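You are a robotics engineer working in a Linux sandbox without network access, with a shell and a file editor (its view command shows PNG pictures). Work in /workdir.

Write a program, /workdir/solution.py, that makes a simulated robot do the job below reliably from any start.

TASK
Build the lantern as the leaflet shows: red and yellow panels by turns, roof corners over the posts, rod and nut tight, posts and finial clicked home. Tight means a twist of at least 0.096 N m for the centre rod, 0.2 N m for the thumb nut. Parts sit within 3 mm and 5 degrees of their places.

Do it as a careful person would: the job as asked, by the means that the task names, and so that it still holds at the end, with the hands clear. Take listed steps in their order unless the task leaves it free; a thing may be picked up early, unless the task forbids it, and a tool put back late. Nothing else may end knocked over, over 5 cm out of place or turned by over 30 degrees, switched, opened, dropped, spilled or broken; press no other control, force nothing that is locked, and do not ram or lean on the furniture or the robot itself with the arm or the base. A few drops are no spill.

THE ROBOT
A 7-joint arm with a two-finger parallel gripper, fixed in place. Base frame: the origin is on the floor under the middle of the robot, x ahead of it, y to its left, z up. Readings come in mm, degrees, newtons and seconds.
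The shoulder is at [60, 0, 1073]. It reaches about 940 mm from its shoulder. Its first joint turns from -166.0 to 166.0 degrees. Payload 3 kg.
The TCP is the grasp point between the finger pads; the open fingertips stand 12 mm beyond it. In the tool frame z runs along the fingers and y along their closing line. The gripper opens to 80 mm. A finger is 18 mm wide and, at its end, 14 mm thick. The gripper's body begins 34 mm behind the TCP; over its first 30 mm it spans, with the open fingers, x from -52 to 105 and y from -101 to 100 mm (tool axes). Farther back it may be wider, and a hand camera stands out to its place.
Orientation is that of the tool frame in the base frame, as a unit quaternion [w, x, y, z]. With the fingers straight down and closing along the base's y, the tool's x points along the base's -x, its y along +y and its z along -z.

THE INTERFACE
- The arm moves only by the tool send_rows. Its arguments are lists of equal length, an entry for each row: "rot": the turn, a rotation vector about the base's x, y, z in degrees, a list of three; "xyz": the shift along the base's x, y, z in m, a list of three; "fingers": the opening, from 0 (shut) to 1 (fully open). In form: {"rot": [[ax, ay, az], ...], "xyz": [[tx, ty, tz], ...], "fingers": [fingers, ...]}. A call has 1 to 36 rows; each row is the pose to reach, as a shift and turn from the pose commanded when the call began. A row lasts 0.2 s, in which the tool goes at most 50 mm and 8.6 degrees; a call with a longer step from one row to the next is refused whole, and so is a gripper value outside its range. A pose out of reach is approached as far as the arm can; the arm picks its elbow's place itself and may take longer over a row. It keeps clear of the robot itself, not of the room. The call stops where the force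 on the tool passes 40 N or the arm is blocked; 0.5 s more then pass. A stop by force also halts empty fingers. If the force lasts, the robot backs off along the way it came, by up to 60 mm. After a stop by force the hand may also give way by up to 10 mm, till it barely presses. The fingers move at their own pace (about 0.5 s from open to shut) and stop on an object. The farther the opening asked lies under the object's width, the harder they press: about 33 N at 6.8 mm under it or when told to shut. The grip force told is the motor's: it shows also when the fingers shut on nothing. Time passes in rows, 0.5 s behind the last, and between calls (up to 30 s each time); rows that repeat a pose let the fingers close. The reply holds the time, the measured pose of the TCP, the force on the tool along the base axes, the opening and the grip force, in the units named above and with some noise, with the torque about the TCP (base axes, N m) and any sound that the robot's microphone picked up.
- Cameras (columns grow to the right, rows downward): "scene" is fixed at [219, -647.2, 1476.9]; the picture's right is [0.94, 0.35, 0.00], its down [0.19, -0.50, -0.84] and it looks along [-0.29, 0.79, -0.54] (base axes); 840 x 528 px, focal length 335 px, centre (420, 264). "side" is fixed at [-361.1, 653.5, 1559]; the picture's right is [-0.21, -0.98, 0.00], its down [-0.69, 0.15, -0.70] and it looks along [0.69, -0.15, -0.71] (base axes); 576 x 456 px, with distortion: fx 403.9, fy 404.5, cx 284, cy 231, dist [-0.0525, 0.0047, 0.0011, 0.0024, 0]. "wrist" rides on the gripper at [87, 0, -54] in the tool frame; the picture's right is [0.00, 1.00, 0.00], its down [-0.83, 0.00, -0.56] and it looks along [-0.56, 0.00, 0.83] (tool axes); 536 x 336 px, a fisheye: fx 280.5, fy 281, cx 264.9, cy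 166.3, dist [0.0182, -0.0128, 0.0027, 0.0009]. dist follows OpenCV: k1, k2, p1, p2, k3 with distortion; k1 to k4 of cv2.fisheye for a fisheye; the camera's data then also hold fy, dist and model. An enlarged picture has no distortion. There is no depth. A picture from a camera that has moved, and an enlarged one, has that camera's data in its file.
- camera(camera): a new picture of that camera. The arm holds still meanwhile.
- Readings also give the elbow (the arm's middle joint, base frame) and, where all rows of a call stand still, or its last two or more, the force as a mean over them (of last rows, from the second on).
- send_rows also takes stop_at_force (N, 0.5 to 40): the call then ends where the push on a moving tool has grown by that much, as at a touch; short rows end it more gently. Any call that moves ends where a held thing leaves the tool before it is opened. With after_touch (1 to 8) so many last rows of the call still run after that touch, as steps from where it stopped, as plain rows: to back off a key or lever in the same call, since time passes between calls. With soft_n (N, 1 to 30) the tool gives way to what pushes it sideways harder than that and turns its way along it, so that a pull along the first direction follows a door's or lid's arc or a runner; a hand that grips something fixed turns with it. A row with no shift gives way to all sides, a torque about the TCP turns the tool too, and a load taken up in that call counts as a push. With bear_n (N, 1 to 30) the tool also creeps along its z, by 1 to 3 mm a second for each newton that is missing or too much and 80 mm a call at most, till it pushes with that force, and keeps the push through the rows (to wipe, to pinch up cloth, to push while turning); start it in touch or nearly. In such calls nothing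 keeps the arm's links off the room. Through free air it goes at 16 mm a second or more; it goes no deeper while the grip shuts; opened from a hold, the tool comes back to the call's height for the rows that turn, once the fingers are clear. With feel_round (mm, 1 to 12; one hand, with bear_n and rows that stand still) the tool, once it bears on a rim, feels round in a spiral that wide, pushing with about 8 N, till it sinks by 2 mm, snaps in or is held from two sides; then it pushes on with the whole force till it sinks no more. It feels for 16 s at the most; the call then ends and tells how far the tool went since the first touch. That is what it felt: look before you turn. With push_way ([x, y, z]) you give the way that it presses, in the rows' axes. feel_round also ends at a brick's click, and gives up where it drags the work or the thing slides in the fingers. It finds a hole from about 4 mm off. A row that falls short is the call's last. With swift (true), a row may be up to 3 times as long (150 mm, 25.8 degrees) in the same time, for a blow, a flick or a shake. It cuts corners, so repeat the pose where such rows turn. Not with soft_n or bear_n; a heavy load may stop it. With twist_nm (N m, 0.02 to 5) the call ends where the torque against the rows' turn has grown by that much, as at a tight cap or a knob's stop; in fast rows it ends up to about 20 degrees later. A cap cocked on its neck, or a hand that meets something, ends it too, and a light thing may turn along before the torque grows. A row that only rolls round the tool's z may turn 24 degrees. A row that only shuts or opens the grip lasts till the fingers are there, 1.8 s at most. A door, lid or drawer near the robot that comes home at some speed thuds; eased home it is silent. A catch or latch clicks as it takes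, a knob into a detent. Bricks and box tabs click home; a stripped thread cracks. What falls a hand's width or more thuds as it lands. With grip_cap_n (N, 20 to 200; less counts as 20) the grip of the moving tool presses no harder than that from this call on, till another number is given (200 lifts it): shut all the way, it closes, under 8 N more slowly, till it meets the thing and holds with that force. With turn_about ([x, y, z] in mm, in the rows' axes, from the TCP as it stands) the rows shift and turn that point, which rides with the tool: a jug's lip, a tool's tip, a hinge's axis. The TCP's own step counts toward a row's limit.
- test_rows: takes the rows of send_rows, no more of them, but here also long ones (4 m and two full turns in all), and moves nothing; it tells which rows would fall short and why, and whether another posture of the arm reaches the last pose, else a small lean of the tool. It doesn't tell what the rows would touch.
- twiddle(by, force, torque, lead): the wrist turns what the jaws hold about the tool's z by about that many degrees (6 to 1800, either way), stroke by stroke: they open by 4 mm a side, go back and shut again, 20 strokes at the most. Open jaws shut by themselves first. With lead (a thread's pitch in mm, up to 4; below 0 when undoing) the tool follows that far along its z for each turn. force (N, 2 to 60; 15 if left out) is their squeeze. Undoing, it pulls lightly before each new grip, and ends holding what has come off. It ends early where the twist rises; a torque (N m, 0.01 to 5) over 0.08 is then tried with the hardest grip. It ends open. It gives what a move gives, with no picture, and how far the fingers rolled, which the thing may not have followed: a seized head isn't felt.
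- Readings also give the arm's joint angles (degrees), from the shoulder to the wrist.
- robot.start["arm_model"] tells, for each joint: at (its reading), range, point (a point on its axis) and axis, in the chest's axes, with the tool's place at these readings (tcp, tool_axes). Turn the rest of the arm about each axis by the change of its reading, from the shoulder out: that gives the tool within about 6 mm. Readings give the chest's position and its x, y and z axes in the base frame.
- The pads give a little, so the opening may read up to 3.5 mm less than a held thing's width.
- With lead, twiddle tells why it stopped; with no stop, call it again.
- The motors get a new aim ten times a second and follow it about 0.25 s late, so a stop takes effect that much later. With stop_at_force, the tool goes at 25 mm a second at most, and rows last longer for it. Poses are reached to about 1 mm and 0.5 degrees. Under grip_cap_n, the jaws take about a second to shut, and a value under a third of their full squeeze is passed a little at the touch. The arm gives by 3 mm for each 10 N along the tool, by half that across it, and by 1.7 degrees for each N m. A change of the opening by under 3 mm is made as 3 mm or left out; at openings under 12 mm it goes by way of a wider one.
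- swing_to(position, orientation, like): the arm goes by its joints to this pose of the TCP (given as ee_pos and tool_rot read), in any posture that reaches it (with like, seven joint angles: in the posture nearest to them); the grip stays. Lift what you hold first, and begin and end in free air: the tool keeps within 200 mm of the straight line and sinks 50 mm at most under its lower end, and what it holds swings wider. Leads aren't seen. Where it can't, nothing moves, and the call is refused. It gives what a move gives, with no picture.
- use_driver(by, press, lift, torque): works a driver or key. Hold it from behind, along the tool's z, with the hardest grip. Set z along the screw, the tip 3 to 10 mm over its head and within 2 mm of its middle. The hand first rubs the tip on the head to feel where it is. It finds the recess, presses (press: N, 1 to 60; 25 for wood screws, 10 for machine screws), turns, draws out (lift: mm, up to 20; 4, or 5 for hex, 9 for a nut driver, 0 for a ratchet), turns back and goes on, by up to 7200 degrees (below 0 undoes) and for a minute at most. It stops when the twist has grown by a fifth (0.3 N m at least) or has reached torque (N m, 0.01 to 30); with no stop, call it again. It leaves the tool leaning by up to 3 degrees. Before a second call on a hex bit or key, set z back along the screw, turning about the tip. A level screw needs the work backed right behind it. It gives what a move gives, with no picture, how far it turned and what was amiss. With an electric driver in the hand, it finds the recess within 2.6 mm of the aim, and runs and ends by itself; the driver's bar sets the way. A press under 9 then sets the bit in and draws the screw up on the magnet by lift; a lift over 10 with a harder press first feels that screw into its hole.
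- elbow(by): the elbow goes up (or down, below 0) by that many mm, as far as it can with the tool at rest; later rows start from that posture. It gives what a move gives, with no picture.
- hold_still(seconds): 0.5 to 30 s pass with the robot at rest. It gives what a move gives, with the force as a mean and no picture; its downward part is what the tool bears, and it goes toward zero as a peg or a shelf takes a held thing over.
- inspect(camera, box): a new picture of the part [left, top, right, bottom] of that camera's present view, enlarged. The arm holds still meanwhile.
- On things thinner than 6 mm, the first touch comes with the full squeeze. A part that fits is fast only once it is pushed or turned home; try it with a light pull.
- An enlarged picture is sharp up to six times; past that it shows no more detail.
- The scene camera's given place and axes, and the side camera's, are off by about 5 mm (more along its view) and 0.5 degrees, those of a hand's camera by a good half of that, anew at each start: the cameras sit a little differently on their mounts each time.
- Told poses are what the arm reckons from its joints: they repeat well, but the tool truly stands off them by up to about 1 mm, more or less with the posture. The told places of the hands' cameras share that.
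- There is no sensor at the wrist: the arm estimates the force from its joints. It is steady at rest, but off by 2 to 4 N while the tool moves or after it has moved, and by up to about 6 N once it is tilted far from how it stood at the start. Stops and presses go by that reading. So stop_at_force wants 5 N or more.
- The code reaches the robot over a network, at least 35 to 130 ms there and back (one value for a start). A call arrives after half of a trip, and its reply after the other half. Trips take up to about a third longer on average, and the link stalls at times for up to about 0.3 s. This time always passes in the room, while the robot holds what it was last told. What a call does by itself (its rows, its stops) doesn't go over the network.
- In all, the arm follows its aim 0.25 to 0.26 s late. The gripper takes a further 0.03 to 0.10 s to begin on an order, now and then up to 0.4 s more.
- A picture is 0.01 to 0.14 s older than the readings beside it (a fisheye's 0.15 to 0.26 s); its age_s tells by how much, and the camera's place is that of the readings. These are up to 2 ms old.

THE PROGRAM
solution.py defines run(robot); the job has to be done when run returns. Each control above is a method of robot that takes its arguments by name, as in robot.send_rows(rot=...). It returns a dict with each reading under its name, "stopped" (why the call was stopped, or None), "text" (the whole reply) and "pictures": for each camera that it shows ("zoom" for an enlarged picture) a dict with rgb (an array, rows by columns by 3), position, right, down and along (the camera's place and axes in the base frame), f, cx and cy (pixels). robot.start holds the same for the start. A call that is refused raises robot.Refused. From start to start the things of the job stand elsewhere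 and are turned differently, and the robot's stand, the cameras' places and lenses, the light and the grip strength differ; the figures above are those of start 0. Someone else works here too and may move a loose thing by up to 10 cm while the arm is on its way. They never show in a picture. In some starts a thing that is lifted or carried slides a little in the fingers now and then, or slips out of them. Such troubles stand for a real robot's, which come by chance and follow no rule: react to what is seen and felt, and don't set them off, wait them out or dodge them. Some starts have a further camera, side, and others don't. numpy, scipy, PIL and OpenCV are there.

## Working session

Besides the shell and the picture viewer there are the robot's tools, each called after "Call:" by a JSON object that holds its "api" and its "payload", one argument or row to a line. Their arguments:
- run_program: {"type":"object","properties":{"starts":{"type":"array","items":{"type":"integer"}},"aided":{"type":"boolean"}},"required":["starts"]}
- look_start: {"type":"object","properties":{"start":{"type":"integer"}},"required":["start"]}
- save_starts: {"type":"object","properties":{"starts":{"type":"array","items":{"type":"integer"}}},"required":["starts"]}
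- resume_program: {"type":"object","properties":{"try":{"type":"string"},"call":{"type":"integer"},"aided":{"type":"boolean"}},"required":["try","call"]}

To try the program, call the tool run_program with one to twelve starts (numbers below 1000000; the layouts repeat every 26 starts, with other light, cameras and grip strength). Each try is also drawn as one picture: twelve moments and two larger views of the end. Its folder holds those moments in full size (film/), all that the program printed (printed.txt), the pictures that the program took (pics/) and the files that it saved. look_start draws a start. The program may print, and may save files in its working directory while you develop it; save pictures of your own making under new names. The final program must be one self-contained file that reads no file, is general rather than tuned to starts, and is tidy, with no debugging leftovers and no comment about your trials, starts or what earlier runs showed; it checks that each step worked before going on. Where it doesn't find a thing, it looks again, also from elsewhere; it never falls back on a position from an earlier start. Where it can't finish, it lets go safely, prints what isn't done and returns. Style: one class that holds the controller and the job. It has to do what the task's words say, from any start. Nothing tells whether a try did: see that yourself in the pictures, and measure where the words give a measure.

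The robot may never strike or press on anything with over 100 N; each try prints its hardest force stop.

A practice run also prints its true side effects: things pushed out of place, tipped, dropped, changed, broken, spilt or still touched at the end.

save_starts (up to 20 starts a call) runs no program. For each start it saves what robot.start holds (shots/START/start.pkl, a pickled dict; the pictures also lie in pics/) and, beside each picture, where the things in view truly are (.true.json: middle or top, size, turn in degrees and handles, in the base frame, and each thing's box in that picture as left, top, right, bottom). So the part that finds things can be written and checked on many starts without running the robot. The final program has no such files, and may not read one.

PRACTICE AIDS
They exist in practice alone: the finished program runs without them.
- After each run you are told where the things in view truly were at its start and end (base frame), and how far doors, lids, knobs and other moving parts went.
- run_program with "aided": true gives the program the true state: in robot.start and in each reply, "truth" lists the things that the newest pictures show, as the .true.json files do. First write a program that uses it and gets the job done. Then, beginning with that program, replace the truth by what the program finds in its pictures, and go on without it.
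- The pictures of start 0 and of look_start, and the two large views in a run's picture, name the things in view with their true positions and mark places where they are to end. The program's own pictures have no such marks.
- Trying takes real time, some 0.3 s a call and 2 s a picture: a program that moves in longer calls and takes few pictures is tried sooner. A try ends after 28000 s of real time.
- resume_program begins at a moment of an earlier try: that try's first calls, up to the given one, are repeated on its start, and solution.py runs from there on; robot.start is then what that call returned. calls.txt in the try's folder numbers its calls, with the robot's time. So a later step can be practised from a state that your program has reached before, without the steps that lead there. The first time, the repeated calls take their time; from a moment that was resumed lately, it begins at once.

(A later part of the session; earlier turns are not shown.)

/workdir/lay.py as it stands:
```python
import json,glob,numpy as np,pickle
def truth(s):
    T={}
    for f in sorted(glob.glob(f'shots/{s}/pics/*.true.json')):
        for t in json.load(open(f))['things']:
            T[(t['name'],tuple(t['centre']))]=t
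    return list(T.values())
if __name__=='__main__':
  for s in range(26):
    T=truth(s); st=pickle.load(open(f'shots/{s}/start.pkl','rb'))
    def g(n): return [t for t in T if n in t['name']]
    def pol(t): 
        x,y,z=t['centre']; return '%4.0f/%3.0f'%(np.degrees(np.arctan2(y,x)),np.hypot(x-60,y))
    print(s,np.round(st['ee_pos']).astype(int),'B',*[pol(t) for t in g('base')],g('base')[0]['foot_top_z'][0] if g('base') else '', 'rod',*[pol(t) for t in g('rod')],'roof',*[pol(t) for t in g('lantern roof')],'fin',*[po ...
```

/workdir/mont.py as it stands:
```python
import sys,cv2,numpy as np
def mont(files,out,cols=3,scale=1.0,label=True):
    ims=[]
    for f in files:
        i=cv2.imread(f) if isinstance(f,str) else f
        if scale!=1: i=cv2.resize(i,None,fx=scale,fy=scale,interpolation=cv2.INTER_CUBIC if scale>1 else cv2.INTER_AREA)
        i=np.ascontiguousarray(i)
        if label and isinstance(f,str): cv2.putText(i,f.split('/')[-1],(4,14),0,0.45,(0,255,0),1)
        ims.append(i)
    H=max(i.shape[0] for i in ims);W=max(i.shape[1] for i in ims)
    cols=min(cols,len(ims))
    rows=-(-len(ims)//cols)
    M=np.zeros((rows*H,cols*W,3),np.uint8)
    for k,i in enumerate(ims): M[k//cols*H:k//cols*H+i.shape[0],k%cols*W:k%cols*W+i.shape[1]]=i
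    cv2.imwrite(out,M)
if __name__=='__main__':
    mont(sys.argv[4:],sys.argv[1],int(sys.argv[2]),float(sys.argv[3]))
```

```bash
cd /workdir && cat src/c_sight.py
```

```text
# ---------------------------------------------------------------- pictures

LENS = pose((87, 0, -54.3), (0, -34.21, 0)) @ spin(90)


def project(view, points):
    """The pixels at which a view shows the points."""
    x, y, z = np.moveaxis((points - view.camera[:3, 3]) @ view.camera[:3, :3], -1, 0)
    if view.fisheye is None:
        scale = 1 / np.maximum(z, 1.0)
    else:
        off_axis = np.hypot(x, y) + 1e-9
        angle = np.arctan2(off_axis, z)
        scale = angle * np.polyval([*view.fisheye[::-1], 1], angle ** 2) / off_axis
    return np.stack([x * scale, y * scale], -1) * view.focal + view.centre


def within(view, pixels, border=3):
    return ((pixels > border) & (pixels < np.array(view.image.shape[1::-1]) - 1 - border)).all(-1)


def sample(image, pixels):
    """The image's values at a table of pixels."""
    pixels = pixels.astype(np.float32)
    return cv2.remap(image, pixels[..., 0], pixels[..., 1], cv2.INTER_LINEAR, borderMode=cv2.BORDER_REPLICATE)


def tint(image):
    """Redness and yellowness, free of brightness."""
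    level = np.log(image + 4)
    return level[..., :2] - level[..., 1:]


def likeness(views, colour, masked=()):
    """Each view with how well its pixels match a colour, from 0 to 1; -1 on the fingers and the masked solids."""
    maps = []
    for view in views:
        red, yellow = np.moveaxis(tint(view.image) - view.cast, -1, 0)
        matches = {
            "red": ramp(red, 0.45, 0.7) * ramp(red - yellow, 0, 0.25),
            "brass": ramp(yellow, 0.55, 0.85) * ramp(yellow - red, 0.1, 0.3),
            "yellow": ramp(yellow, 0.42, 0.55) * ramp(yellow - red, 0.15, 0.3) * ramp(yellow, 1.3, 1.0),
            "wood": ramp(red, 0.26, 0.34) * ramp(red, 0.8, 0.62) * ramp(yellow, 0.52, 0.4),
            "pale": ramp(red + yellow, 0.48, 0.36) * ramp(view.image[..., 1], 45, 70),
            "warm": ramp(red + yellow, 0.3, 0.4),
        }
        match = np.max([matches[name] for name in colour.split(" or ")], 0).astype(np.float32)
        for solid in [*view.hand[:4], *masked]:
            pixels = np.clip(project(view, skin([solid], 20)), -9999, 9999)
            cv2.fillConvexPoly(match, cv2.convexHull(pixels.round().astype(np.int32)), -1)
        maps.append((view, match))
    return maps


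def colour_share(maps, points):
    """For each row of points, their mean likeness, lessened where they were hardly seen."""
    total = seen = 0
    for view, match in maps:
        pixels = project(view, points)
        column, row = np.moveaxis(np.clip(pixels + 0.5, 0, np.array(match.shape[::-1]) - 1).astype(int), -1, 0)
        value = np.where(within(view, pixels), match[row, column], -1)
        total, seen = total + np.maximum(value, 0).sum(-1), seen + (value >= 0).sum(-1)
    return total / np.maximum(seen, 0.4 * len(maps) * points.shape[-2])


def contrasts(level):
    """Colour levels weighted so that a change of hue counts for more than a shadow."""
    shade = level.mean(-1, keepdims=True)
    return np.concatenate([0.77 * shade, 2.45 * (level - shade)], -1)


def doubled(x, y):
    """A direction at twice its angle, so that opposite directions are the same."""
    return np.stack([x * x - y * y, 2 * x * y], -1)


def edge_field(image):
    """For each pixel, the doubled direction across the edge there, as long as the edge is clear."""
    down, across = np.gradient(contrasts(np.log(image + 12)), axis=(0, 1))
    strength = np.sqrt((down ** 2 + across ** 2).sum(2, keepdims=True)) + 1e-6
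    return (doubled(across, down).sum(2) / (strength * (strength + 0.08))).astype(np.float32)


def nearest_edges(view, pixels, normals, reach):
    """For each expected edge, the offset of the edge that the view shows and the trust in it."""
    offsets = np.arange(-reach - 1, reach + 1.1, 0.5)
    across = pixels[:, None] + offsets[:, None] * normals[:, None]
    along = normals[:, None, ::-1] * (1, -1)
    values = sum(sample(view.image, across + step * along) for step in (-1.5, 0, 1.5)) / 3
    slope = values[:, 2:] - values[:, :-2]
    steepness, contrast = norm(slope, axis=2), norm(contrasts(slope / (values[:, 1:-1] + 12)), axis=2)[:, 1:-1]
    before, here, after, offsets = steepness[:, :-2], steepness[:, 1:-1], steepness[:, 2:], offsets[2:-2]
    merit = np.sqrt(contrast) * np.exp(-0.8 * (offsets / reach) ** 2) * ((here >= before) & (here > after))
    best = np.arange(len(merit)), merit.argmax(1)
    fine = 0.25 * (before - after)[best] / np.minimum((before - 2 * here + after)[best], -1e-6)
    return offsets[best[1]] + np.clip(fine, -0.5, 0.5), ramp(contrast[best], 0.02, 0.07) * (merit[best] > 0)


def rough_matches(sights, count):
    """A few moves, in units of their spread, that put much of the outline on edges. Random moves are
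    tried; the best that differ are then each improved by ever finer ones."""
    dice = np.random.default_rng(0)
    motions = np.concatenate([sight[3] for sight in sights], 1)
    typical = np.percentile(norm(motions, axis=(0, 2)), 70)

    def merits(moves, share):
        total, flat = 0, moves.reshape(-1, count)
        for view, pixels, normals, motion in sights:
            field = cv2.GaussianBlur(view.edges, (0, 0), np.clip(share * typical / 8, 0.5, 8))
            total = total + np.tensordot(sample(field, pixels + np.tensordot(flat, motion, 1)), doubled(*normals.T), 2)
        return (total / motions.shape[1] - 0.001 * (flat ** 2).sum(1)).reshape(moves.shape[:-1])

    moves = dice.normal(size=(2000, count)) * dice.uniform(0.2, 1.2, (2000, 1))
    moves, best = moves[np.argsort(-merits(moves, 1))[:400]], []
    while len(best) < 8 and len(moves):
        best.append(moves[0])
        moves = moves[norm(np.tensordot(moves - moves[0], motions, 1), axis=2).max(1) > 0.5 * typical]
    best = np.array(best)
    for share in (0.3, 0.15, 0.07):
        moves = best[:, None] + share * dice.normal(size=(len(best), 80, count)) * np.linspace(0, 1.3, 80)[:, None]
        merit = merits(moves, share)
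        best = moves[np.arange(len(best)), merit.argmax(1)]
    return best[np.argsort(-merit.max(1))]


def fit_outline(views, model, start, spread, about=None, others=(), mount_spread=(0,) * 6):
    """Moves a model until its outline lies on the edges that the views show.

    spread: how far off the start may be, as a shift and a turn in the axes of the pose `about`.
    others: solids that may hide it. mount_spread: the same for the camera on its mount.
    Gives the pose, the share of the outline that was found, and the camera's correction."""
    about = pose(start[:3, 3]) if about is None else about
    ways = np.diag(np.array([*spread, *mount_spread], float))
    ways = ways[ways.any(1)]

    def where(state):
        return about @ pose(state[:3], state[3:6]) @ inv(about) @ start

    def shown(state, view, points):
        mount = view.camera @ pose(state[6:9], state[9:]) @ inv(view.camera)
        return project(view, moved(inv(mount) @ where(state), points))

    def sights_at(state):
        """For each view: the pixels of the visible outline, its normals, and how each way moves it."""
        sights, part = [], where(state)
        for view in views:
            eye = view.camera[:3, 3]
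            edges = outline(model, moved(inv(part), eye))
            edges = edges[within(view, shown(state, view, edges[:, :3]))]
            edges = edges[~hidden(eye, moved(part, edges[:, :3]), [*placed(part, model.solids), *view.hand, *others])]
            if len(edges):
                pixels, anchors = shown(state, view, edges[:, :3]), shown(state, view, edges[:, 6:])
                normals = unit(shown(state, view, edges[:, :3] + 0.2 * edges[:, 3:6]) - pixels)[:, ::-1] * (-1, 1)
                motion = np.array([(shown(state + way / 100, view, edges[:, 6:]) - anchors) * 100 for way in ways])
                sights.append((view, pixels, normals, motion))
        return sights if sum(len(sight[1]) for sight in sights) >= 12 else []

    def polished(move):
        """The move refined by robust least squares, and the share of the outline that then lies on edges."""
        for reach in (4, 3):
            sights = sights_at(move @ ways)
            if not sights:
                return move, 0.0
            slopes = np.hstack([(motion * normals).sum(2) for *_, normals, motion in sights])
            miss, trust = np.hstack([nearest_edges(*sight[:3], reach) for sight in sights])
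            step = np.zeros(len(ways))
            for _ in range(6):
                weighted = slopes * trust / (1 + (miss - step @ slopes) ** 2) ** 2 / 4
                step = np.linalg.solve(weighted @ slopes.T + np.eye(len(ways)), weighted @ miss - move)
            move = move + step
        return move, np.mean((np.abs(miss - step @ slopes) < 1.2) & (trust > 0.3))

    sights = sights_at(np.zeros(12))
    tries = [polished(move) for move in [np.zeros(len(ways)), *rough_matches(sights, len(ways))[:4]]] if sights else []
    move, _ = max(tries, key=lambda entry: entry[1] - 0.004 * entry[0] @ entry[0], default=(np.zeros(len(ways)), 0))
    move, support = polished(move)
    state = move @ ways
    return SimpleNamespace(pose=where(state), support=support, mount=pose(state[6:9], state[9:]))


def colour_places(maps, model, rests, places, count):
    """The poses, each a rest shifted to one of the places, that best match the model's colour."""
    scored = []
    for rest in rests:
        kept, inside, around = places, moved(rest, model.inside), moved(rest, model.around)
        for points, limit in ((3, 8000), (12, 1500), (96, 300)):
            share = colour_share(maps, kept[:, None] + inside[:points])
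            if points > 3:
                share -= 0.8 * colour_share(maps, kept[:, None] + around[:points])
            best = np.argsort(-share)[:limit]
            kept, share = kept[best], share[best]
        scored += [(value, place, rest) for value, place in zip(share, kept) if value > 0.08]
    chosen, spacing = [], 0.6 * min(model.radius, 40)
    for _, place, rest in sorted(scored, key=lambda entry: -entry[0]):
        candidate = rest.copy()
        candidate[:3, 3] += place
        if len(chosen) < count and all(norm(moved(candidate - other, model.middle)) > spacing for other in chosen):
            chosen.append(candidate)
    return chosen
```

```bash
cd /workdir && cat src/d_class.py
```

```text
# ---------------------------------------------------------------- the robot and the job

FULL_STRETCH = 715.0


class LanternBuilder:
    """Drives the arm and builds the lantern. A step that goes wrong raises RuntimeError."""

    def __init__(self, robot):
        self.robot = robot
        self.shoulder = np.add(robot.start["chest position"], robot.start["arm_model"]["point"][1])
        self.mount = np.eye(4)
        self.cast = np.zeros(2)
        self.table = None
        self.base = None
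        self.things = []
        self.racks = []
        self.held = None
        self.hold = None
        self.read(robot.start)
        self.aim = self.tool
        self.opening = 80.0
        self.wide_view = self.view_of(robot.start["pictures"]["wrist"])

    # ------------------------------------------------------------ moving

    def read(self, reply):
        w, x, y, z = reply["tool_rot"]
        self.tool = pose(reply["ee_pos"], Rotation.from_quat([x, y, z, w]).as_rotvec(degrees=True))
        self.width = reply["gripper_width"]
        self.reply = reply
        return reply

    def rows(self, poses):
        return dict(rot=[turn_of(goal @ inv(self.aim)).tolist() for goal in poses],
                    xyz=[((goal - self.aim)[:3, 3] / 1000).tolist() for goal in poses],
                    fingers=[float(np.clip(self.opening / 80, 0, 1))] * len(poses))

    def send(self, poses, **options):
        """Sends the tool through the poses. False where it was stopped or fell short."""
        for first in range(0, len(poses), 21):
            chunk = poses[first:first + 21]
            reply = self.read(self.robot.send_rows(**self.rows(chunk), **options))
            if reply["stopped"] or "short" in reply["text"]:
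                self.aim = self.tool
                return False
            self.aim = self.tool if "bear_n" in options else chunk[-1]
        return True

    def posture(self, tool):
        """The tool's turn about the vertical from straight ahead of the arm, and its lean."""
        relative = spin(-bearing(tool[:3, 3] - self.shoulder)) @ tool @ inv(hand_pose((0, 0, 0)))
        *_, z, w = Rotation.from_matrix(relative[:3, :3]).as_quat()
        yaw = (2 * np.degrees(np.arctan2(z, w)) + 135) % 360 - 135
        return np.array([*turn_of(relative @ spin(-yaw))[:2], yaw])

    def path(self, start, goal, step=40.0, turn_step=7.0):
        """Poses along a straight line, turning the way that keeps the last joint in its range."""
        first, last = self.posture(start), self.posture(goal)
        ends = start[:3, 3], goal[:3, 3]
        sweep = abs(bearing(ends[1] - self.shoulder) - bearing(ends[0] - self.shoulder))
        count = int(max(norm(ends[1] - ends[0]) / step, (norm(last - first) + sweep) / turn_step)) + 1
        poses = []
        for share in np.arange(1, count + 1) / count:
            at, (*lean, yaw) = ends[0] + share * (ends[1] - ends[0]), first + share * (last - first)
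            poses.append(pose(at, (0, 0, bearing(at - self.shoulder))) @ pose(turn=(*lean, 0)) @ hand_pose((0, 0, 0), yaw))
        return poses

    def move(self, goal, step=40.0, **options):
        return self.send(self.path(self.aim, goal, step) + [goal], **options)

    def grip(self, opening):
        self.opening = opening
        self.send([self.aim] * 4)

    def stretch(self, tool):
        """How far the wrist is from the shoulder."""
        arm = (tool[:3, 3] - self.shoulder) @ tool[:3, :3]
        return np.hypot(arm[2] - 207, norm(arm[:2]) - 88)

    def in_reach(self, tool):
        """The pose, drawn toward the robot as far as the arm needs."""
        while self.stretch(tool) > FULL_STRETCH and norm(tool[:2, 3] - self.shoulder[:2]) > 400:
            tool = pose(-3 * heading(bearing(tool[:3, 3] - self.shoulder))) @ tool
        return tool

    def can_pass(self, waypoints):
        """Whether the arm's joints can follow the waypoints from where it is."""
        poses = [step for start, goal in zip([self.aim, *waypoints], waypoints)
                 for step in self.path(start, goal, 400, 60)]
        return "would fall short" not in self.robot.test_rows(**self.rows(poses[:36]))

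    # ------------------------------------------------------------ keeping clear

    def solids(self, without=None):
        """The racks and all things but the one named and the one held."""
        things = [thing for thing in self.things if thing is not without and thing is not self.held]
        return self.racks + [solid for thing in things for solid in placed(thing.pose, thing.model.solids)]

    @staticmethod
    def clearance(points, solids, ground):
        """How far the points keep from the solids and from the ground, up to 30 mm."""
        low, high = points.min(0) - 30, points.max(0) + 30
        least = min(30.0, low[2] + 30 - ground)
        for solid in solids:
            middle, extent = solid[0][:3, 3], np.abs(solid[0][:3, :3]) @ solid[1]
            if (middle + extent > low).all() and (middle - extent < high).all():
                near = points[(np.abs(points - middle) < extent + 30).all(1)]
                least = min(least, distances(near, [solid]).min(initial=30))
        return least

    def route(self, goal):
        """Waypoints to the goal through free air: straight, or else over the things, as low as may be."""
        load = hand_skin(max(self.opening, self.width))
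        if self.held:
            load = np.vstack([load, moved(self.hold, self.held.model.skin)])
        solids, ground = self.solids(), self.table + TRAY_HEIGHT

        def room(tool):
            return self.clearance(moved(tool, load), solids, ground)

        def clear(start, end, margin):
            return all(room(tool) >= margin for tool in self.path(start, end, 12))

        start = self.aim
        if clear(start, goal, 18):
            return [goal]
        for height in np.arange(max(start[2, 3], goal[2, 3]), self.table + 520, 20):
            up, over = (self.in_reach(raised(end, height - end[2, 3])) for end in (start, goal))
            if (min(room(up), room(over)) >= 18 and clear(up, over, 18)
                    and clear(start, up, min(8, room(start) - 1)) and clear(over, goal, min(8, room(goal) - 1))):
                return [up, over, goal]
        raise RuntimeError("there is no clear way")

    def travel(self, goal):
        waypoints = self.route(goal) if self.table else [goal]
        poses = [step for start, end in zip([self.aim, *waypoints], waypoints) for step in [*self.path(start, end), end]]
        if not self.send(poses + [goal]):
            raise RuntimeError("the arm did not get through")
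        if norm((self.tool - goal)[:3, 3]) > 1.5 or norm(turn_of(self.tool @ inv(goal))) > 1:
            self.aim = self.tool
            self.move(goal)

    def stances(self, part, where, grasp, rise, opening):
        """The usable tool poses for a grasp of the part at a pose, as (cost, spin), best first."""
        solids, options = self.solids(part), []
        ground = min(moved(where, part.model.skin)[:, 2].min(), self.table + TRAY_HEIGHT)
        for angle in part.model.spins:
            tool = where @ spin(angle) @ grasp
            lean_side, lean_out, yaw = self.posture(tool)
            stretch = max(self.stretch(tool), self.stretch(raised(tool, rise)))
            if stretch > FULL_STRETCH or not -105 < yaw < 195 or np.hypot(lean_side, lean_out) > 68:
                continue
            room = self.clearance(moved(tool, hand_skin(opening)), solids, -np.inf)
            arm_room = self.clearance(moved(tool, ARM_SKIN), [], ground)
            if room > 1.5 and arm_room > 8 and moved(tool, skin(fingers(opening), 30))[:, 2].min() > ground:
                cost = 40 / min(room, 15) + 40 / arm_room + 3 * ramp(stretch, 685, FULL_STRETCH) + abs(yaw - 20) / 100
                options.append((cost, angle))
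        return sorted(options)

    # ------------------------------------------------------------ looking

    def view_of(self, picture):
        axes = Rotation.from_matrix(np.stack([picture["right"], picture["down"], picture["along"]], 1))
        self.tool[:3, :3] = axes.as_matrix() @ LENS[:3, :3].T
        image = cv2.GaussianBlur(picture["rgb"].astype(np.float32), (0, 0), 0.8)
        return SimpleNamespace(
            tool=self.tool, camera=self.tool @ LENS @ self.mount, cast=self.cast, image=image, edges=edge_field(image),
            focal=np.array([picture["f"], picture.get("fy", picture["f"])]),
            centre=np.array([picture["cx"], picture["cy"]]) - 0.5,
            fisheye=picture["dist"] if picture.get("model") == "fisheye" else None,
            hand=placed(self.tool, fingers(self.width) + PALM[:1]))

    def look(self):
        return self.view_of(self.robot.camera(camera="wrist")["pictures"]["wrist"])

    def look_at(self, points, margin=8.0):
        """An enlarged picture of the points, with a margin in mm."""
        wide = SimpleNamespace(**{**vars(self.wide_view), "camera": self.tool @ LENS @ self.mount})
        size = np.array(wide.image.shape[1::-1])
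        pixels = np.clip(project(wide, points), 0, size)
        pad = margin * wide.focal[0] / norm(points.mean(0) - wide.camera[:3, 3])
        span = np.minimum(max(np.ptp(pixels, axis=0).max() + 2 * pad, 60), size).astype(int)
        corner = np.clip((pixels.min(0) + pixels.max(0) - span) / 2, 0, size - span).astype(int)
        reply = self.robot.inspect(camera="wrist", box=[*corner.tolist(), *(corner + span).tolist()])
        return self.view_of(reply["pictures"]["zoom"])

    def viewpoint(self, target, yaw, lean, distance):
        """The pose from which the camera has the target in the middle; yaw is from straight ahead."""
        tool = hand_pose(target, bearing(target - self.shoulder) + yaw, lean)
        return self.in_reach(tool @ pose(-moved(LENS, (0, -0.07 * distance, distance))))

    def fit(self, views, thing, spread, **options):
        """The thing's pose in the views, and the share of its outline that they show."""
        others = self.solids(thing)
        if self.held and self.held is not thing:
            others += placed(self.tool @ self.hold, self.held.model.solids)
        return fit_outline(views, thing.model, thing.pose, spread, others=others, **options)

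    def search(self, kind, views, rests, places, spread=(5, 5, 1, 0, 0, 4), without=None):
        """The best match for a kind of thing in the views, resting in one of the ways at one of the places."""
        model = SHAPES[kind]
        alike = [thing for thing in self.things if thing is not without and thing.kind != "leaflet"
                 and thing.model.colour in model.colour]
        maps = likeness(views, model.colour, [s for thing in alike for s in placed(thing.pose, thing.model.solids)])
        best = SimpleNamespace(kind=kind, model=model, pose=None, seat=None, score=0.0)
        for start in colour_places(maps, model, rests, places, 6):
            others = self.solids(without) + placed(start, model.rack)
            found = fit_outline(views, model, start, spread, others=others)
            inside, around = (colour_share(maps, moved(found.pose, p)) for p in (model.inside, model.around))
            if found.support * (inside - 0.5 * around) > best.score:
                best.pose, best.score = found.pose, found.support * (inside - 0.5 * around)
        return best

    def overview(self, azimuth, radius=400.0, lean=5.0):
        height = self.table + 430 if self.table else self.shoulder[2] + 100
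        self.travel(hand_pose(self.shoulder * (1, 1, 0) + radius * heading(azimuth) + height * UP, azimuth, lean))
        return self.look()

    def floor_plan(self, step):
        """A grid of all places that the arm could get at."""
        grid = np.stack(np.meshgrid(*[np.arange(-950, 950, step)] * 2, [0.0]), -1).reshape(-1, 3)
        return grid[(norm(grid, axis=1) > 330) & (norm(grid, axis=1) < 950)] + self.shoulder * (1, 1, 0)

    def table_places(self, views, without=None):
        """The places that the views show on the table top and that no known thing covers."""
        places = self.floor_plan(4)
        places = places[norm(places[:, :2] - self.base.pose[:2, 3], axis=1) < 640]
        circle = 40 * heading(np.arange(0, 360, 45)) + self.table * UP
        places = places[colour_share(likeness(views, "warm"), places[:, None] + circle) > 0.35]
        things = [s for thing in self.things if thing is not without for s in placed(thing.pose, thing.model.solids)]
        return places[distances(places + (self.table + 12) * UP, things) > 0]

    def find_base(self):
        """Sweeps round from where the hand is till the base shows."""
        here = np.clip(np.round(bearing(self.tool[:3, 3] - self.shoulder) / 30) * 30, 0, 60)
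        rests = [pose(height * UP, (0, 0, angle)) for angle in range(0, 60, 12)
                 for height in self.shoulder[2] - np.arange(220, 450, 16)]
        views = [self.overview(here)]
        for azimuth in sorted({30, 60, 0, 90, -30, -60} - {here}, key=lambda a: abs(a - (here + 35) / 2)):
            views.append(self.overview(azimuth))
            base = self.search("base", views, rests, self.floor_plan(10), (8, 8, 8, 0, 0, 5))
            if base.score > 0.45:
                self.base, self.table = base, base.pose[2, 3]
                self.things.append(base)
                return
        raise RuntimeError("the base was not found")

    def calibrate(self):
        """Looks at the base from all sides to learn how the camera sits on the hand."""
        views, top = [], moved(self.base.pose, BASE_HEIGHT * UP)
        for yaw, lean in ((-90, 0), (0, -25), (0, 0), (0, 20), (90, 0), (180, 0)):
            self.travel(self.viewpoint(top, yaw, lean, 250 + 2 * max(lean, 0)))
            views.append(self.look_at(moved(self.base.pose, self.base.model.edges[:, :3])))
        for spread, slack in (((5, 5, 5, 0, 0, 2), (2.5, 2.5, 2.5, 0.4, 0.4, 0.4)), ((2, 2, 2, 0, 0, 1), (1, 1, 1, 0.3, 0.3, 0.3))):
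            found = self.fit(views, self.base, spread, mount_spread=slack)
            self.base.pose, self.mount = found.pose, self.mount @ found.mount
            for view in views:
                view.camera = view.camera @ found.mount
        if found.support < 0.6:
            raise RuntimeError("the base could not be measured")
        self.table = self.base.pose[2, 3]

    def survey(self):
        """Finds all parts, and the leaflet's stand, which the hand has to keep clear of."""
        ahead, distance = bearing(self.base.pose[:3, 3] - self.shoulder), apart(self.base.pose, pose(self.shoulder))
        views = [self.overview(ahead + side, distance - 180 + abs(side)) for side in (33, 0, -27)]
        wood = sample(tint(views[1].image), project(views[1], moved(self.base.pose, self.base.model.inside * 0.5 + 20 * UP))[None])
        self.cast += np.clip(np.median(wood[0], 0) - (0.45, 0.24), -0.12, 0.12)
        for kind, least in (("leaflet", 0.45), ("roof", 0.45), ("frame", 0.45), ("post row", 0.4), ("panel row", 0.35),
                            ("rod", 0.4), ("lamp", 0.45), ("nut", 0.5), ("finial", 0.5)):
            spread = (15, 15, 2, 0, 0, 4) if kind == "leaflet" else (5, 5, 1, 0, 0, 2 if "row" in kind else 6)
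            for azimuth in (None, 15, -15, 48, -42):
                if azimuth:
                    views.append(self.overview(ahead + azimuth, distance - 100, -5))
                thing = self.search(kind, views, self.rests(kind, ahead), self.table_places(views), spread)
                if thing.score > least:
                    self.racks += placed(thing.pose, thing.model.rack)
                    self.things += self.unracked(thing, views) if "row" in kind else [thing]
                    break

    def rests(self, kind, ahead):
        """The ways in which a kind of thing is laid out."""
        tray = (self.table + TRAY_HEIGHT) * UP
        if kind == "leaflet":
            return [pose((self.table + 2) * UP, (0, 0, ahead + a)) @ pose(turn=(0, -60, 0)) for a in range(-40, 41, 8)]
        if kind == "finial":
            return [pose(tray)] + [pose(tray + 9 * UP, (0, 0, a)) @ pose(turn=(0, 83, 0)) for a in range(0, 360, 30)]
        angles = ahead + np.arange(-30, 31, 3) if "row" in kind else range(0, 60, 6) if kind in ("roof", "frame") else [0]
        return [pose(tray + (6.5 if kind == "frame" else 0) * UP, (0, 0, angle)) for angle in angles]

    def unracked(self, row, views):
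        """The six parts of a row."""
        parts = []
        for place in ROW:
            kind, where = "post", row.pose @ pose(place)
            if row.kind == "panel row":
                top = moved(where, [(x, 0, z) for x in range(-20, 21, 8) for z in (120, 125, 130)])
                kind = max(("red", "yellow"), key=lambda colour: colour_share(likeness(views, colour), top)) + " panel"
            parts.append(SimpleNamespace(kind=kind, model=SHAPES[kind], pose=where, seat=None))
        return parts
```

```bash
cd /workdir && cat src/e_job.py src/f_steps.py dbg.py solution.py
```

```text
    # ------------------------------------------------------------ picking and carrying

    def plan(self, part, seat):
        """A grasp of the part and its spin, which suit both where it lies and its seat."""
        way, options = HANDLING[part.kind], []
        for cost, grasp in way.grasps:
            picks = self.stances(part, part.pose, grasp, way.lift, way.width + way.spare)
            puts = self.stances(part, self.base.pose @ seat, grasp, way.hover, way.width + 8) if picks else []
            options += [(cost + a + b, grasp, pick, put) for a, pick in picks[:4] for b, put in puts[:8]]
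        for _, grasp, pick, put in sorted(options, key=lambda option: option[0])[:60]:
            there, home = part.pose @ spin(pick) @ grasp, self.base.pose @ seat @ spin(put) @ grasp
            if self.can_pass([raised(there, way.lift), there, raised(there, way.lift), raised(home, way.hover), home]):
                return spin(pick) @ grasp, put - pick
        raise RuntimeError(f"the arm finds no way to take the {part.kind}")

    def pick(self, part, seat):
        """Takes the part and lifts it. Gives the spin at which it is to go on its seat."""
        way = HANDLING[part.kind]
        grasp, put = self.plan(part, seat)
        self.opening = way.width + way.spare
        self.travel(self.in_reach(raised(part.pose @ grasp, 50)))
        view = self.look_at(moved(part.pose, part.model.skin))
        found = self.fit([view], part, (2.5, 2.5, 0.3, way.wobble, way.wobble, 1.5))
        if found.support < 0.5:
            raise RuntimeError(f"the {part.kind} is not where it was")
        part.pose = found.pose
        there = part.pose @ grasp
        self.move(raised(there, 30))
        if not self.move(there, stop_at_force=12):
            raise RuntimeError(f"the fingers met something at the {part.kind}")
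        self.grip(0)
        self.held, self.hold = part, inv(self.tool) @ part.pose
        self.move(raised(there, way.lift), 15)
        if abs(self.width - way.width + 1) > 3:
            raise RuntimeError(f"the {part.kind} is not in the fingers")
        return put

    def measure_base(self, view, spread=(2, 2, 0.6, 0.1, 0.1, 1.5)):
        """Follows the base, and what is built on it, where it has slid."""
        found = self.fit([view], self.base, spread)
        if found.support < 0.5:
            raise RuntimeError("the base is not where it was")
        self.base.pose = found.pose
        for thing in self.things:
            if thing.seat is not None:
                thing.pose = found.pose @ thing.seat

    def measure_hold(self, view):
        """Measures how the held part sits in the fingers."""
        part = self.held
        part.pose = view.tool @ self.hold
        found = self.fit([view], part, (0.1, 0.3, 0.5, 0.2, 0.05, 0.2), about=view.tool)
        if found.support < 0.5:
            raise RuntimeError(f"the {part.kind} has shifted in the fingers")
        part.pose, self.hold = found.pose, inv(view.tool) @ found.pose

    def present(self, seat, put):
        """Brings the held part over its seat and measures both. Gives the tool's pose with the part seated."""
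        part, way = self.held, HANDLING[self.held.kind]
        self.travel(raised(self.base.pose @ seat @ spin(put) @ inv(self.hold), way.hover))
        view = self.look_at(np.vstack([moved(self.base.pose, self.base.model.edges[:, :3]),
                                       moved(self.tool @ self.hold, part.model.skin)]), 0)
        self.measure_base(view)
        self.measure_hold(view)
        return self.base.pose @ seat @ spin(put) @ inv(self.hold)

    def loose(self, kind):
        return [thing for thing in self.things if thing.kind == kind and thing.seat is None]

    # ------------------------------------------------------------ fitting

    def line_up(self, goal):
        """Brings the held part's foot, in free air, to where it is with the tool at the goal."""
        self.move(goal, 10)
        for _ in range(4):
            miss = ((goal - self.tool) @ self.hold)[:3, 3]
            if norm(miss[:2]) < 0.3 and abs(miss[2]) < 1:
                break
            self.move(pose(miss) @ self.aim)

    def lower(self, home, height, step=2.0, **options):
        """Aims straight down for a height above home. Gives the height that the tool reached."""
        self.move(raised(self.aim, home[2, 3] + height - self.aim[2, 3]), step, **options)
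        return self.tool[2, 3] - home[2, 3]

    def enter(self, home, entry):
        """Lowers the held part past the rim that it meets at the entry height; where it lands on the
        rim, tries close by. Gives home, moved to where the part went in."""
        across = unit(home[:3, 1] * (1, 1, 0))
        along = np.cross(UP, across)
        for x, y in NEAR_TRIES:
            shifted = pose(x * along + y * across) @ home
            self.line_up(raised(shifted, entry + 3))
            if self.lower(shifted, entry - 6) < entry - 3.5:
                return shifted
            self.lower(shifted, entry + 3, 10)
        raise RuntimeError(f"the {self.held.kind} does not go in")

    def click_home(self, home):
        """Pushes ever harder till the part clicks."""
        for depth in (9, 13, 17):
            height = self.lower(home, -depth, 3)
            if "heard" in self.reply:
                break
        self.lower(home, height, 10)
        return height

    def let_go(self, seat):
        part = self.held
        self.grip(HANDLING[part.kind].width + 10)
        part.seat, part.pose, self.held = seat, self.base.pose @ seat, None
        self.move(raised(self.aim, 30))
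import sys,pickle,time,os,traceback
import lantern as LN
from lantern import *
np.set_printoptions(precision=2,suppress=True,linewidth=200)
def draw(v,items,others=()):
    im=np.ascontiguousarray(np.clip((v.image[:,:,::-1]/255.)**0.7*255,0,255).astype(np.uint8))
    for m,T in items:
        P=moved(T,outline(m,moved(inv(T),v.camera[:3,3]))[:,:3]); P=P[~hidden(v.camera[:3,3],P,[*placed(T,m.solids),*v.hand,*others])]
        for p in project(v,P):
            if np.all(np.abs(p)<5000): cv2.circle(im,tuple(int(a) for a in p*16),12,(0,255,0),-1,cv2.LINE_AA,4)
    return im
def p6(T): return '[%s | %s]'%(' '.join('%.1f'%a for a in T[:3,3]),' '.join('%.1f'%a for a in turn_of(T)))
class Counted:
    def __init__(s,r,n=0): s.r=r; s.n=n; s.start=r.start; s.Refused=r.Refused; s.last=None; s.spent={}; s.truth=r.start.get('truth')
    def __getattr__(s,name):
        f=getattr(s.r,name)
        def g(**k):
            s.n+=1; t=time.time(); o=f(**k); s.spent[name]=s.spent.get(name,0)+time.time()-t
            if o.get('truth'): s.truth=o['truth']
            odd=[l for l in o['text'].split('\n') if not l.startswith(('t:','joints allow','ee_pos','tool_rot','ft_force','torque','gripper_w','grip_f','joint an','elbow','chest','mean force','every row','fingers rolled','strokes','picture','The picture'))]
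            if odd and name not in('camera','inspect'): print('   #%d %s %s: %s'%(s.n,name,{a:b for a,b in k.items() if a not in('rot','xyz','fingers')},' / '.join(odd)[:260]))
            return o
        return g
class Dev(LanternBuilder):
    def __init__(s,robot,state=None):
        s.k=0; s.t0=time.time()
        if state is None: LanternBuilder.__init__(s,Counted(robot))
        else:
            d=pickle.load(open('/workdir/runs/%s/%s.pkl'%state,'rb')); s.__dict__.update(d); s.robot=Counted(robot,d['calls'])
            for t in s.things: t.model=SHAPES[t.kind]
            if 'wide_lens' in d: T=s.tool.copy(); s.wide_view=s.view_of(s.__dict__.pop('wide_lens')); s.tool=T
    def save(s,name):
        d={k:v for k,v in s.__dict__.items() if k not in('robot','reply','t0')}; d['calls']=s.robot.n
        pickle.dump(d,open(name+'.pkl','wb')); print('== saved',name,'call',s.robot.n,'real %.0f s'%(time.time()-s.t0),'sim',s.reply.get('t'),{k:round(v) for k,v in s.robot.spent.items()})
    def true(s,kind,near=None):
        key={'roof':'lantern roof'}.get(kind,kind); T=[t for t in (s.robot.truth or []) if key in t['name']]
        if near is not None: T=sorted(T,key=lambda t:norm(np.array(t['centre'])-near))[:1]
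        return [(t['centre'],t['yaw'],t['tilt']) for t in T]
    def fit(s,views,thing,spread,**o):
        f=LanternBuilder.fit(s,views,thing,spread,**o); s.k+=1
        d=inv(o.get('about',pose(thing.pose[:3,3])))@f.pose@inv(thing.pose)@o.get('about',pose(thing.pose[:3,3]))
        print(' fit%d #%d %s%s q=%.2f'%(s.k,s.robot.n,thing.kind,' held' if thing is s.held else '',f.support),'d',p6(d),'at',f.pose[:3,3].round(1))
        oth=s.solids(thing)+(placed(s.tool@s.hold,s.held.model.solids) if s.held and s.held is not thing else [])
        im=draw(views[0],[(thing.model,f.pose)],oth); cv2.putText(im,'%d %s %.2f'%(s.k,thing.kind,f.support),(4,14),0,0.5,(0,255,255),1); cv2.imwrite('fit%03d.jpg'%s.k,im)
        pickle.dump(dict(views=[SimpleNamespace(**{**v.__dict__,'image':v.image.round().astype(np.uint8),'edges':None}) for v in views],kind=thing.kind,pose=thing.pose,spread=spread,o=o,others=oth,result=f.pose),open('fit%03d.pkl'%s.k,'wb'))
        return f
    def search(s,kind,views,*a,**k):
        b=LanternBuilder.search(s,kind,views,*a,**k); print(' search',kind,'%.2f'%b.score,p6(b.pose) if b.pose is not None else None); return b
    def plan(s,part,seat):
        t=time.time(); n=s.robot.n; r=LanternBuilder.plan(s,part,seat)
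        print(' plan',part.kind,'pick',s.posture(part.pose@r[0]).round(),'%.0f'%s.stretch(part.pose@r[0]),'put spin',r[1],'tests',s.robot.n-n,'%.1fs'%(time.time()-t)); return r
def snap(b,name,points,margin=6):
    v=b.look_at(np.array(points,float),margin); pickle.dump(v,open(name+'.view','wb')); cv2.imwrite(name+'.jpg',draw(v,[])); return v
def st(b,tag='',ref=None):
    r=b.reply; d=(b.tool-b.aim)[:3,3]
    print('  .',tag,'#%d'%b.robot.n,'z %.1f'%b.tool[2,3],('rel %s'%((b.tool-ref)[:3,3].round(1)) if ref is not None else ''),'lag',d.round(1),'F',np.round(r['ft_force'],1),'T',np.round(r['torque'],2),'w %.1f'%b.width,'g',r['grip_force'],r['stopped'] or '')
def ldv(v):
    v.image=v.image.astype(np.float32); v.edges=edge_field(v.image); return v
def ld(f):
    d=pickle.load(open(f,'rb')); [ldv(v) for v in d['views']]; return d
def refit(f,**k):
    d={**ld(f),**k}; t=time.time(); r=fit_outline(d['views'],SHAPES[d['kind']],d['pose'],d['spread'],others=d['others'],**d['o'])
    print(f[-22:],d['kind'],'q %.2f'%r.support,p6(r.pose),'was',p6(d['result']),'%.2fs'%(time.time()-t)); return d,r
import sys; sys.path.insert(0,'/workdir')
from dbg import *
def run(robot):
    b=Dev(robot,('029_start0','panel_over')); home=b.home
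    across=unit(home[:3,1]*(1,1,0)); along=np.cross(UP,across)
    def tip(tag): print('     ',tag,'tip',(((b.tool-home)@b.hold)[:3,3]@np.array([along,across,UP]).T).round(1),'F',b.reply['ft_force'])
    for x,y in ((1.8,0),(0,1.3),(-1.5,-1.2),(2.5,1.5)):
        g=pose(x*along+y*across)@home
        b.aim=b.tool; b.move(raised(g,19)); b.aim=b.tool; b.line_up(raised(g,17)); b.lower(g,12); tip('touch %s %s'%(x,y))
        if b.tool[2,3]-home[2,3]>12.8:
            t=b.reply['t']; b.send([b.aim]*2,bear_n=8,feel_round=4,push_way=[0,0,-1]); tip('felt %.0f s'%(b.reply['t']-t))
        b.move(raised(b.aim,home[2,3]+32-b.aim[2,3]),10)
        v=b.look_at(np.vstack([moved(b.base.pose,b.base.model.edges[:,:3]),moved(b.tool@b.hold,b.held.model.skin)]),0); b.measure_base(v)
        f=b.fit([v],SimpleNamespace(kind='p',model=b.held.model,pose=v.tool@b.hold),(1,.3,1,.3,1.5,.3),about=v.tool)
        home=b.base.pose@b.seat@spin(b.put)@inv(b.hold)
```

View /workdir/start0/pics/000_scene.png

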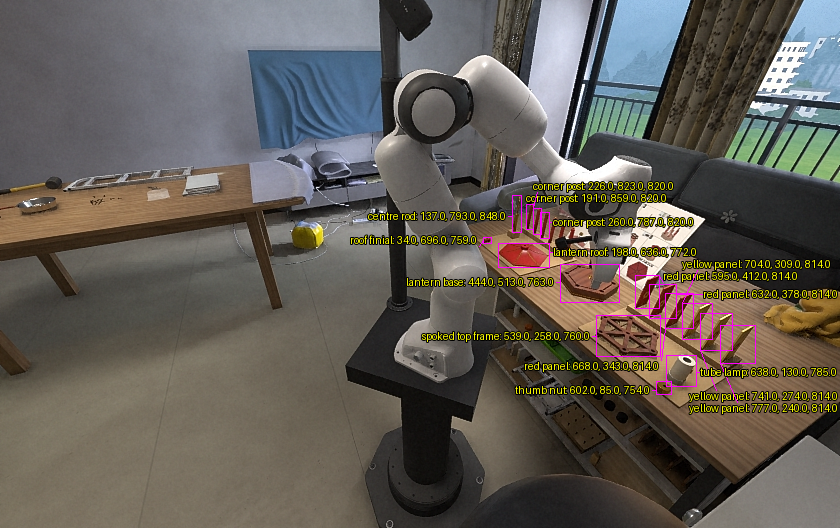

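```bash
cd /workdir && cat t4.py && ls runs && ls shots | head -40 && ls runs/034_start0 | head -40 && cat runs/034_start0/printed.txt | tail -40
```

```text
import pickle,time,sys
exec(open('src/a_geo.py').read()+open('src/b_shapes.py').read()+open('src/c_sight.py').read())
from lay import truth
from mont import mont
np.set_printoptions(precision=1,suppress=True,linewidth=200)
def mk(e,mount=np.eye(4)):
    p=e['pic']; cam=np.eye(4); cam[:3,:3]=Rotation.from_matrix(np.stack([p['right'],p['down'],p['along']],1)).as_matrix()
    q=e['o']['tool_rot']; tool=np.eye(4); tool[:3,:3]=Rotation.from_quat([*q[1:],q[0]]).as_matrix(); tool[:3,3]=e['o']['ee_pos']
    m=tool@LENS; cam[:3,3]=m[:3,3]
    if e['kind']!='zoom': m=cam
    cam=m@mount@inv(m)@cam
    return SimpleNamespace(camera=cam,mount=m@mount,tool=tool,image=cv2.GaussianBlur(p['rgb'].astype(np.float32),(0,0),0.8),edges=edge_field(cv2.GaussianBlur(p['rgb'].astype(np.float32),(0,0),0.8)),rgb=p['rgb'],focal=np.array([p['f'],p.get('fy',p['f'])]),centre=np.array([p['cx'],p['cy']])-0.5,fisheye=p['dist'] if p.get('model')=='fisheye' else None,colours={},cast=np.zeros(2),hand=placed(tool,fingers(e['o']['gripper_width'])+PALM[:1]))
def draw(v,items,scale=1,others=()):
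    im=cv2.resize(np.clip((v.rgb[:,:,::-1]/255.)**0.7*255,0,255).astype(np.uint8),None,fx=scale,fy=scale,interpolation=cv2.INTER_CUBIC)
    for m,T in items:
        P=moved(T,outline(m,moved(inv(T),v.camera[:3,3]))[:,:3]); P=P[~hidden(v.camera[:3,3],P,[*placed(T,m.solids),*v.hand,*others])]
        for p in project(v,P):
            if np.all(np.abs(p)<5000): cv2.circle(im,tuple(int(a) for a in ((p+0.5)*scale-0.5)*16),9,(0,255,0),-1,cv2.LINE_AA,4)
    return im
if __name__=='__main__':
  g=np.stack(np.meshgrid(np.arange(-300,1000,4.),np.arange(-700,1000,4.),[0.]),-1).reshape(-1,3); r=np.hypot(g[:,0]-60,g[:,1]); G0=g[(r>350)&(r<950)]
  for s in map(int,sys.argv[1:]):
    L=pickle.load(open(f'runs/015_start{s}/log.pkl','rb')); T=truth(s); B=[t for t in T if 'base' in t['name']][0]; az=bearing(np.array(B['centre'])-[60,0,0])
    L=[e for e in L if abs(bearing(np.array(e['o']['ee_pos'])-[60,0,0])-az)<50]
    V=[mk(e) for e in L]; f=fit_outline(V,SHAPES['base'],pose(B['centre'][:2]+[740],(0,0,B['yaw'])),(0.3,0.3,0.3,0,0,1),mount_spread=(3,3,3,.5,.5,.5)); V=[mk(e,f.mount) for e in L]
    G=G0[colour_share(likeness(V,'warm'),G0[:,None]+40*heading(np.arange(0,360,45))+740*UP)>0.35]
    items=[]; print(s,len(V),len(G),f.support)
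    for kind,name,rests,n in [('base','base',[pose((0,0,740),(0,0,a)) for a in range(0,60,10)],1),('leaflet','x',[pose((0,0,742),(0,0,a))@pose(turn=(0,-60,0)) for a in range(-20,80,8)],1),
        ('frame','frame',[pose((0,0,754.5),(0,0,a)) for a in range(0,60,6)],1),('roof','lantern roof',[pose((0,0,748),(0,0,a)) for a in range(0,60,10)],1),
        ('rod','rod',[pose((0,0,748))],1),('lamp','lamp',[pose((0,0,748))],1),('post row','post',[pose((0,0,748),(0,0,a)) for a in az+np.arange(-40,41,2.5)],1),
        ('panel row','panel',[pose((0,0,748),(0,0,a)) for a in az+np.arange(-40,41,2.5)],1),
        ('nut','nut',[pose((0,0,748))],1),('finial','finial',[pose((0,0,748))]+[pose((0,0,757),(0,0,a))@pose(turn=(0,83,0)) for a in range(0,360,30)],1)]:
        t0=time.time(); m=SHAPES[kind]; others=[so for mm,TT in items for so in placed(TT,mm.solids)]
        maps=likeness(V,m.colour,[so for mm,TT in items if mm.colour in m.colour or m.colour in mm.colour if mm is not SHAPES['leaflet'] for so in placed(TT,mm.solids)])
        C=colour_places(maps,m,rests,G[distances(G+750*UP,others)>0],2*n+3); t1=time.time(); R=[]
        for c in C:
            f=fit_outline(V,m,c,(15,15,2,0,0,4) if kind=='leaflet' else (3,3,1,0,0,8) if kind=='finial' else (8,8,1,0,0,4) if kind in('roof','base') else (4,4,1,0,0,4),others=others+placed(c,m.rack)); mid=moved(f.pose,m.middle)
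            d=max([norm((moved(f.pose,ROW)-t['centre'])[:,:2],axis=1).min() for t in T if name in t['name']]) if 'row' in kind else min([norm(mid[:2]-t['centre'][:2]) for t in T if name in t['name']]+[999])
            a=colour_share(maps,moved(f.pose,m.inside)); b=colour_share(maps,moved(f.pose,m.around))
            R.append((f.support*(a-0.5*b),d,f,a,b,mid))
        R.sort(key=lambda r:-r[0]); K=[]
        for r in R:
            if all(norm(r[5]-k[5])>15 for k in K): K.append(r)
        items+=[(m,k[2].pose) for k in K[:n]]
        print('  %-12s %.1f %.1f'%(kind,t1-t0,time.time()-t1),*[('| ' if i==n else '')+'%.0f:%.2f(%.2f)'%(k[1],k[0],k[2].support) for i,k in enumerate(K[:n+1])])
    mont([draw(v,items,1.5) for v in V],'v/a.png',2,1)
003_start0
004_start0
005_start20
006_start0
007_start0
008_start0
009_start0
010_start0
011_start0
012_start0
013_start0
014_start0
015_start0
015_start1
015_start11
015_start13
015_start19
015_start2
015_start20
015_start23
015_start3
015_start6
015_start7
015_start9
016_start0
017_start0
018_start0
019_start0
020_start0
021_start0
022_start0
023_start0
024_start0
025_start0
026_start0
027_start0
028_start0
029_start0
030_start0
031_start0
032_start0
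033_start0
034_start0
035_start0
036_start0
0
1
10
11
12
13
14
15
16
17
18
19
2
20
21
22
23
24
25
3
4
5
6
7
8
9
a.jpg
calls.txt
film
film.png
nut_checked.pkl
nut_down.pkl
pics
printed.txt
solution.py
0 turned 290 sank 1.9 h 6.3 w 27.4 [-0.24, -0.21, 0.21]
1 turned 290 sank 1.3 h 5.3 w 29.2 [0.0, -0.22, 0.31]
2 turned 290 sank 1.3 h 4.3 w 27.4 [-0.35, -0.18, 0.31]
   #535 send_rows {'bear_n': 7, 'twist_nm': 0.25}: stopped in row 4: the torque grew by the amount asked; the commanded pose is now the measured one
3 turned 56 sank 0.2 h 4.1 w 29.3 [0.03, -0.17, 0.49]
4 turned 290 sank 1.4 h 3.1 w 28.8 [-0.23, -0.48, 0.29]
5 turned 290 sank 1.0 h 2.1 w 27.4 [-0.18, -0.38, 0.36]
   #556 send_rows {'bear_n': 7, 'twist_nm': 0.25}: stopped in row 9: the torque grew by the amount asked; the commanded pose is now the measured one
6 turned 171 sank 0.9 h 1.5 w 29.2 [-0.12, -0.34, 0.26]
7 turned 290 sank 1.8 h 0.5 w 27.4 [-0.21, -0.35, 0.26]
   #570 send_rows {'bear_n': 7, 'twist_nm': 0.25}: stopped in row 9: the torque grew by the amount asked; the commanded pose is now the measured one
8 turned 153 sank 0.9 h -0.1 w 29.2 [-0.15, -0.44, 0.36]
   #577 send_rows {'bear_n': 7, 'twist_nm': 0.25}: stopped in row 4: the torque grew by the amount asked; the commanded pose is now the measured one
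9 turned 59 sank 0.5 h -0.3 w 27.4 [-0.16, -0.66, 0.17]
== saved nut_down call 577 real 340 s sim 929.5 {'send_rows': 340}
   #590 twiddle {'by': 40, 'force': 20, 'torque': 0.22, 'lead': 1.25}: stopped: the twist at the wrist rose to the torque asked for
0.22 11.0 2 the twist at the wrist rose to the torque asked for
0.3 40.0 2 None
== saved nut_checked call 596 real 448 s sim 970.1 {'send_rows': 364, 'inspect': 1, 'twiddle': 83}
```

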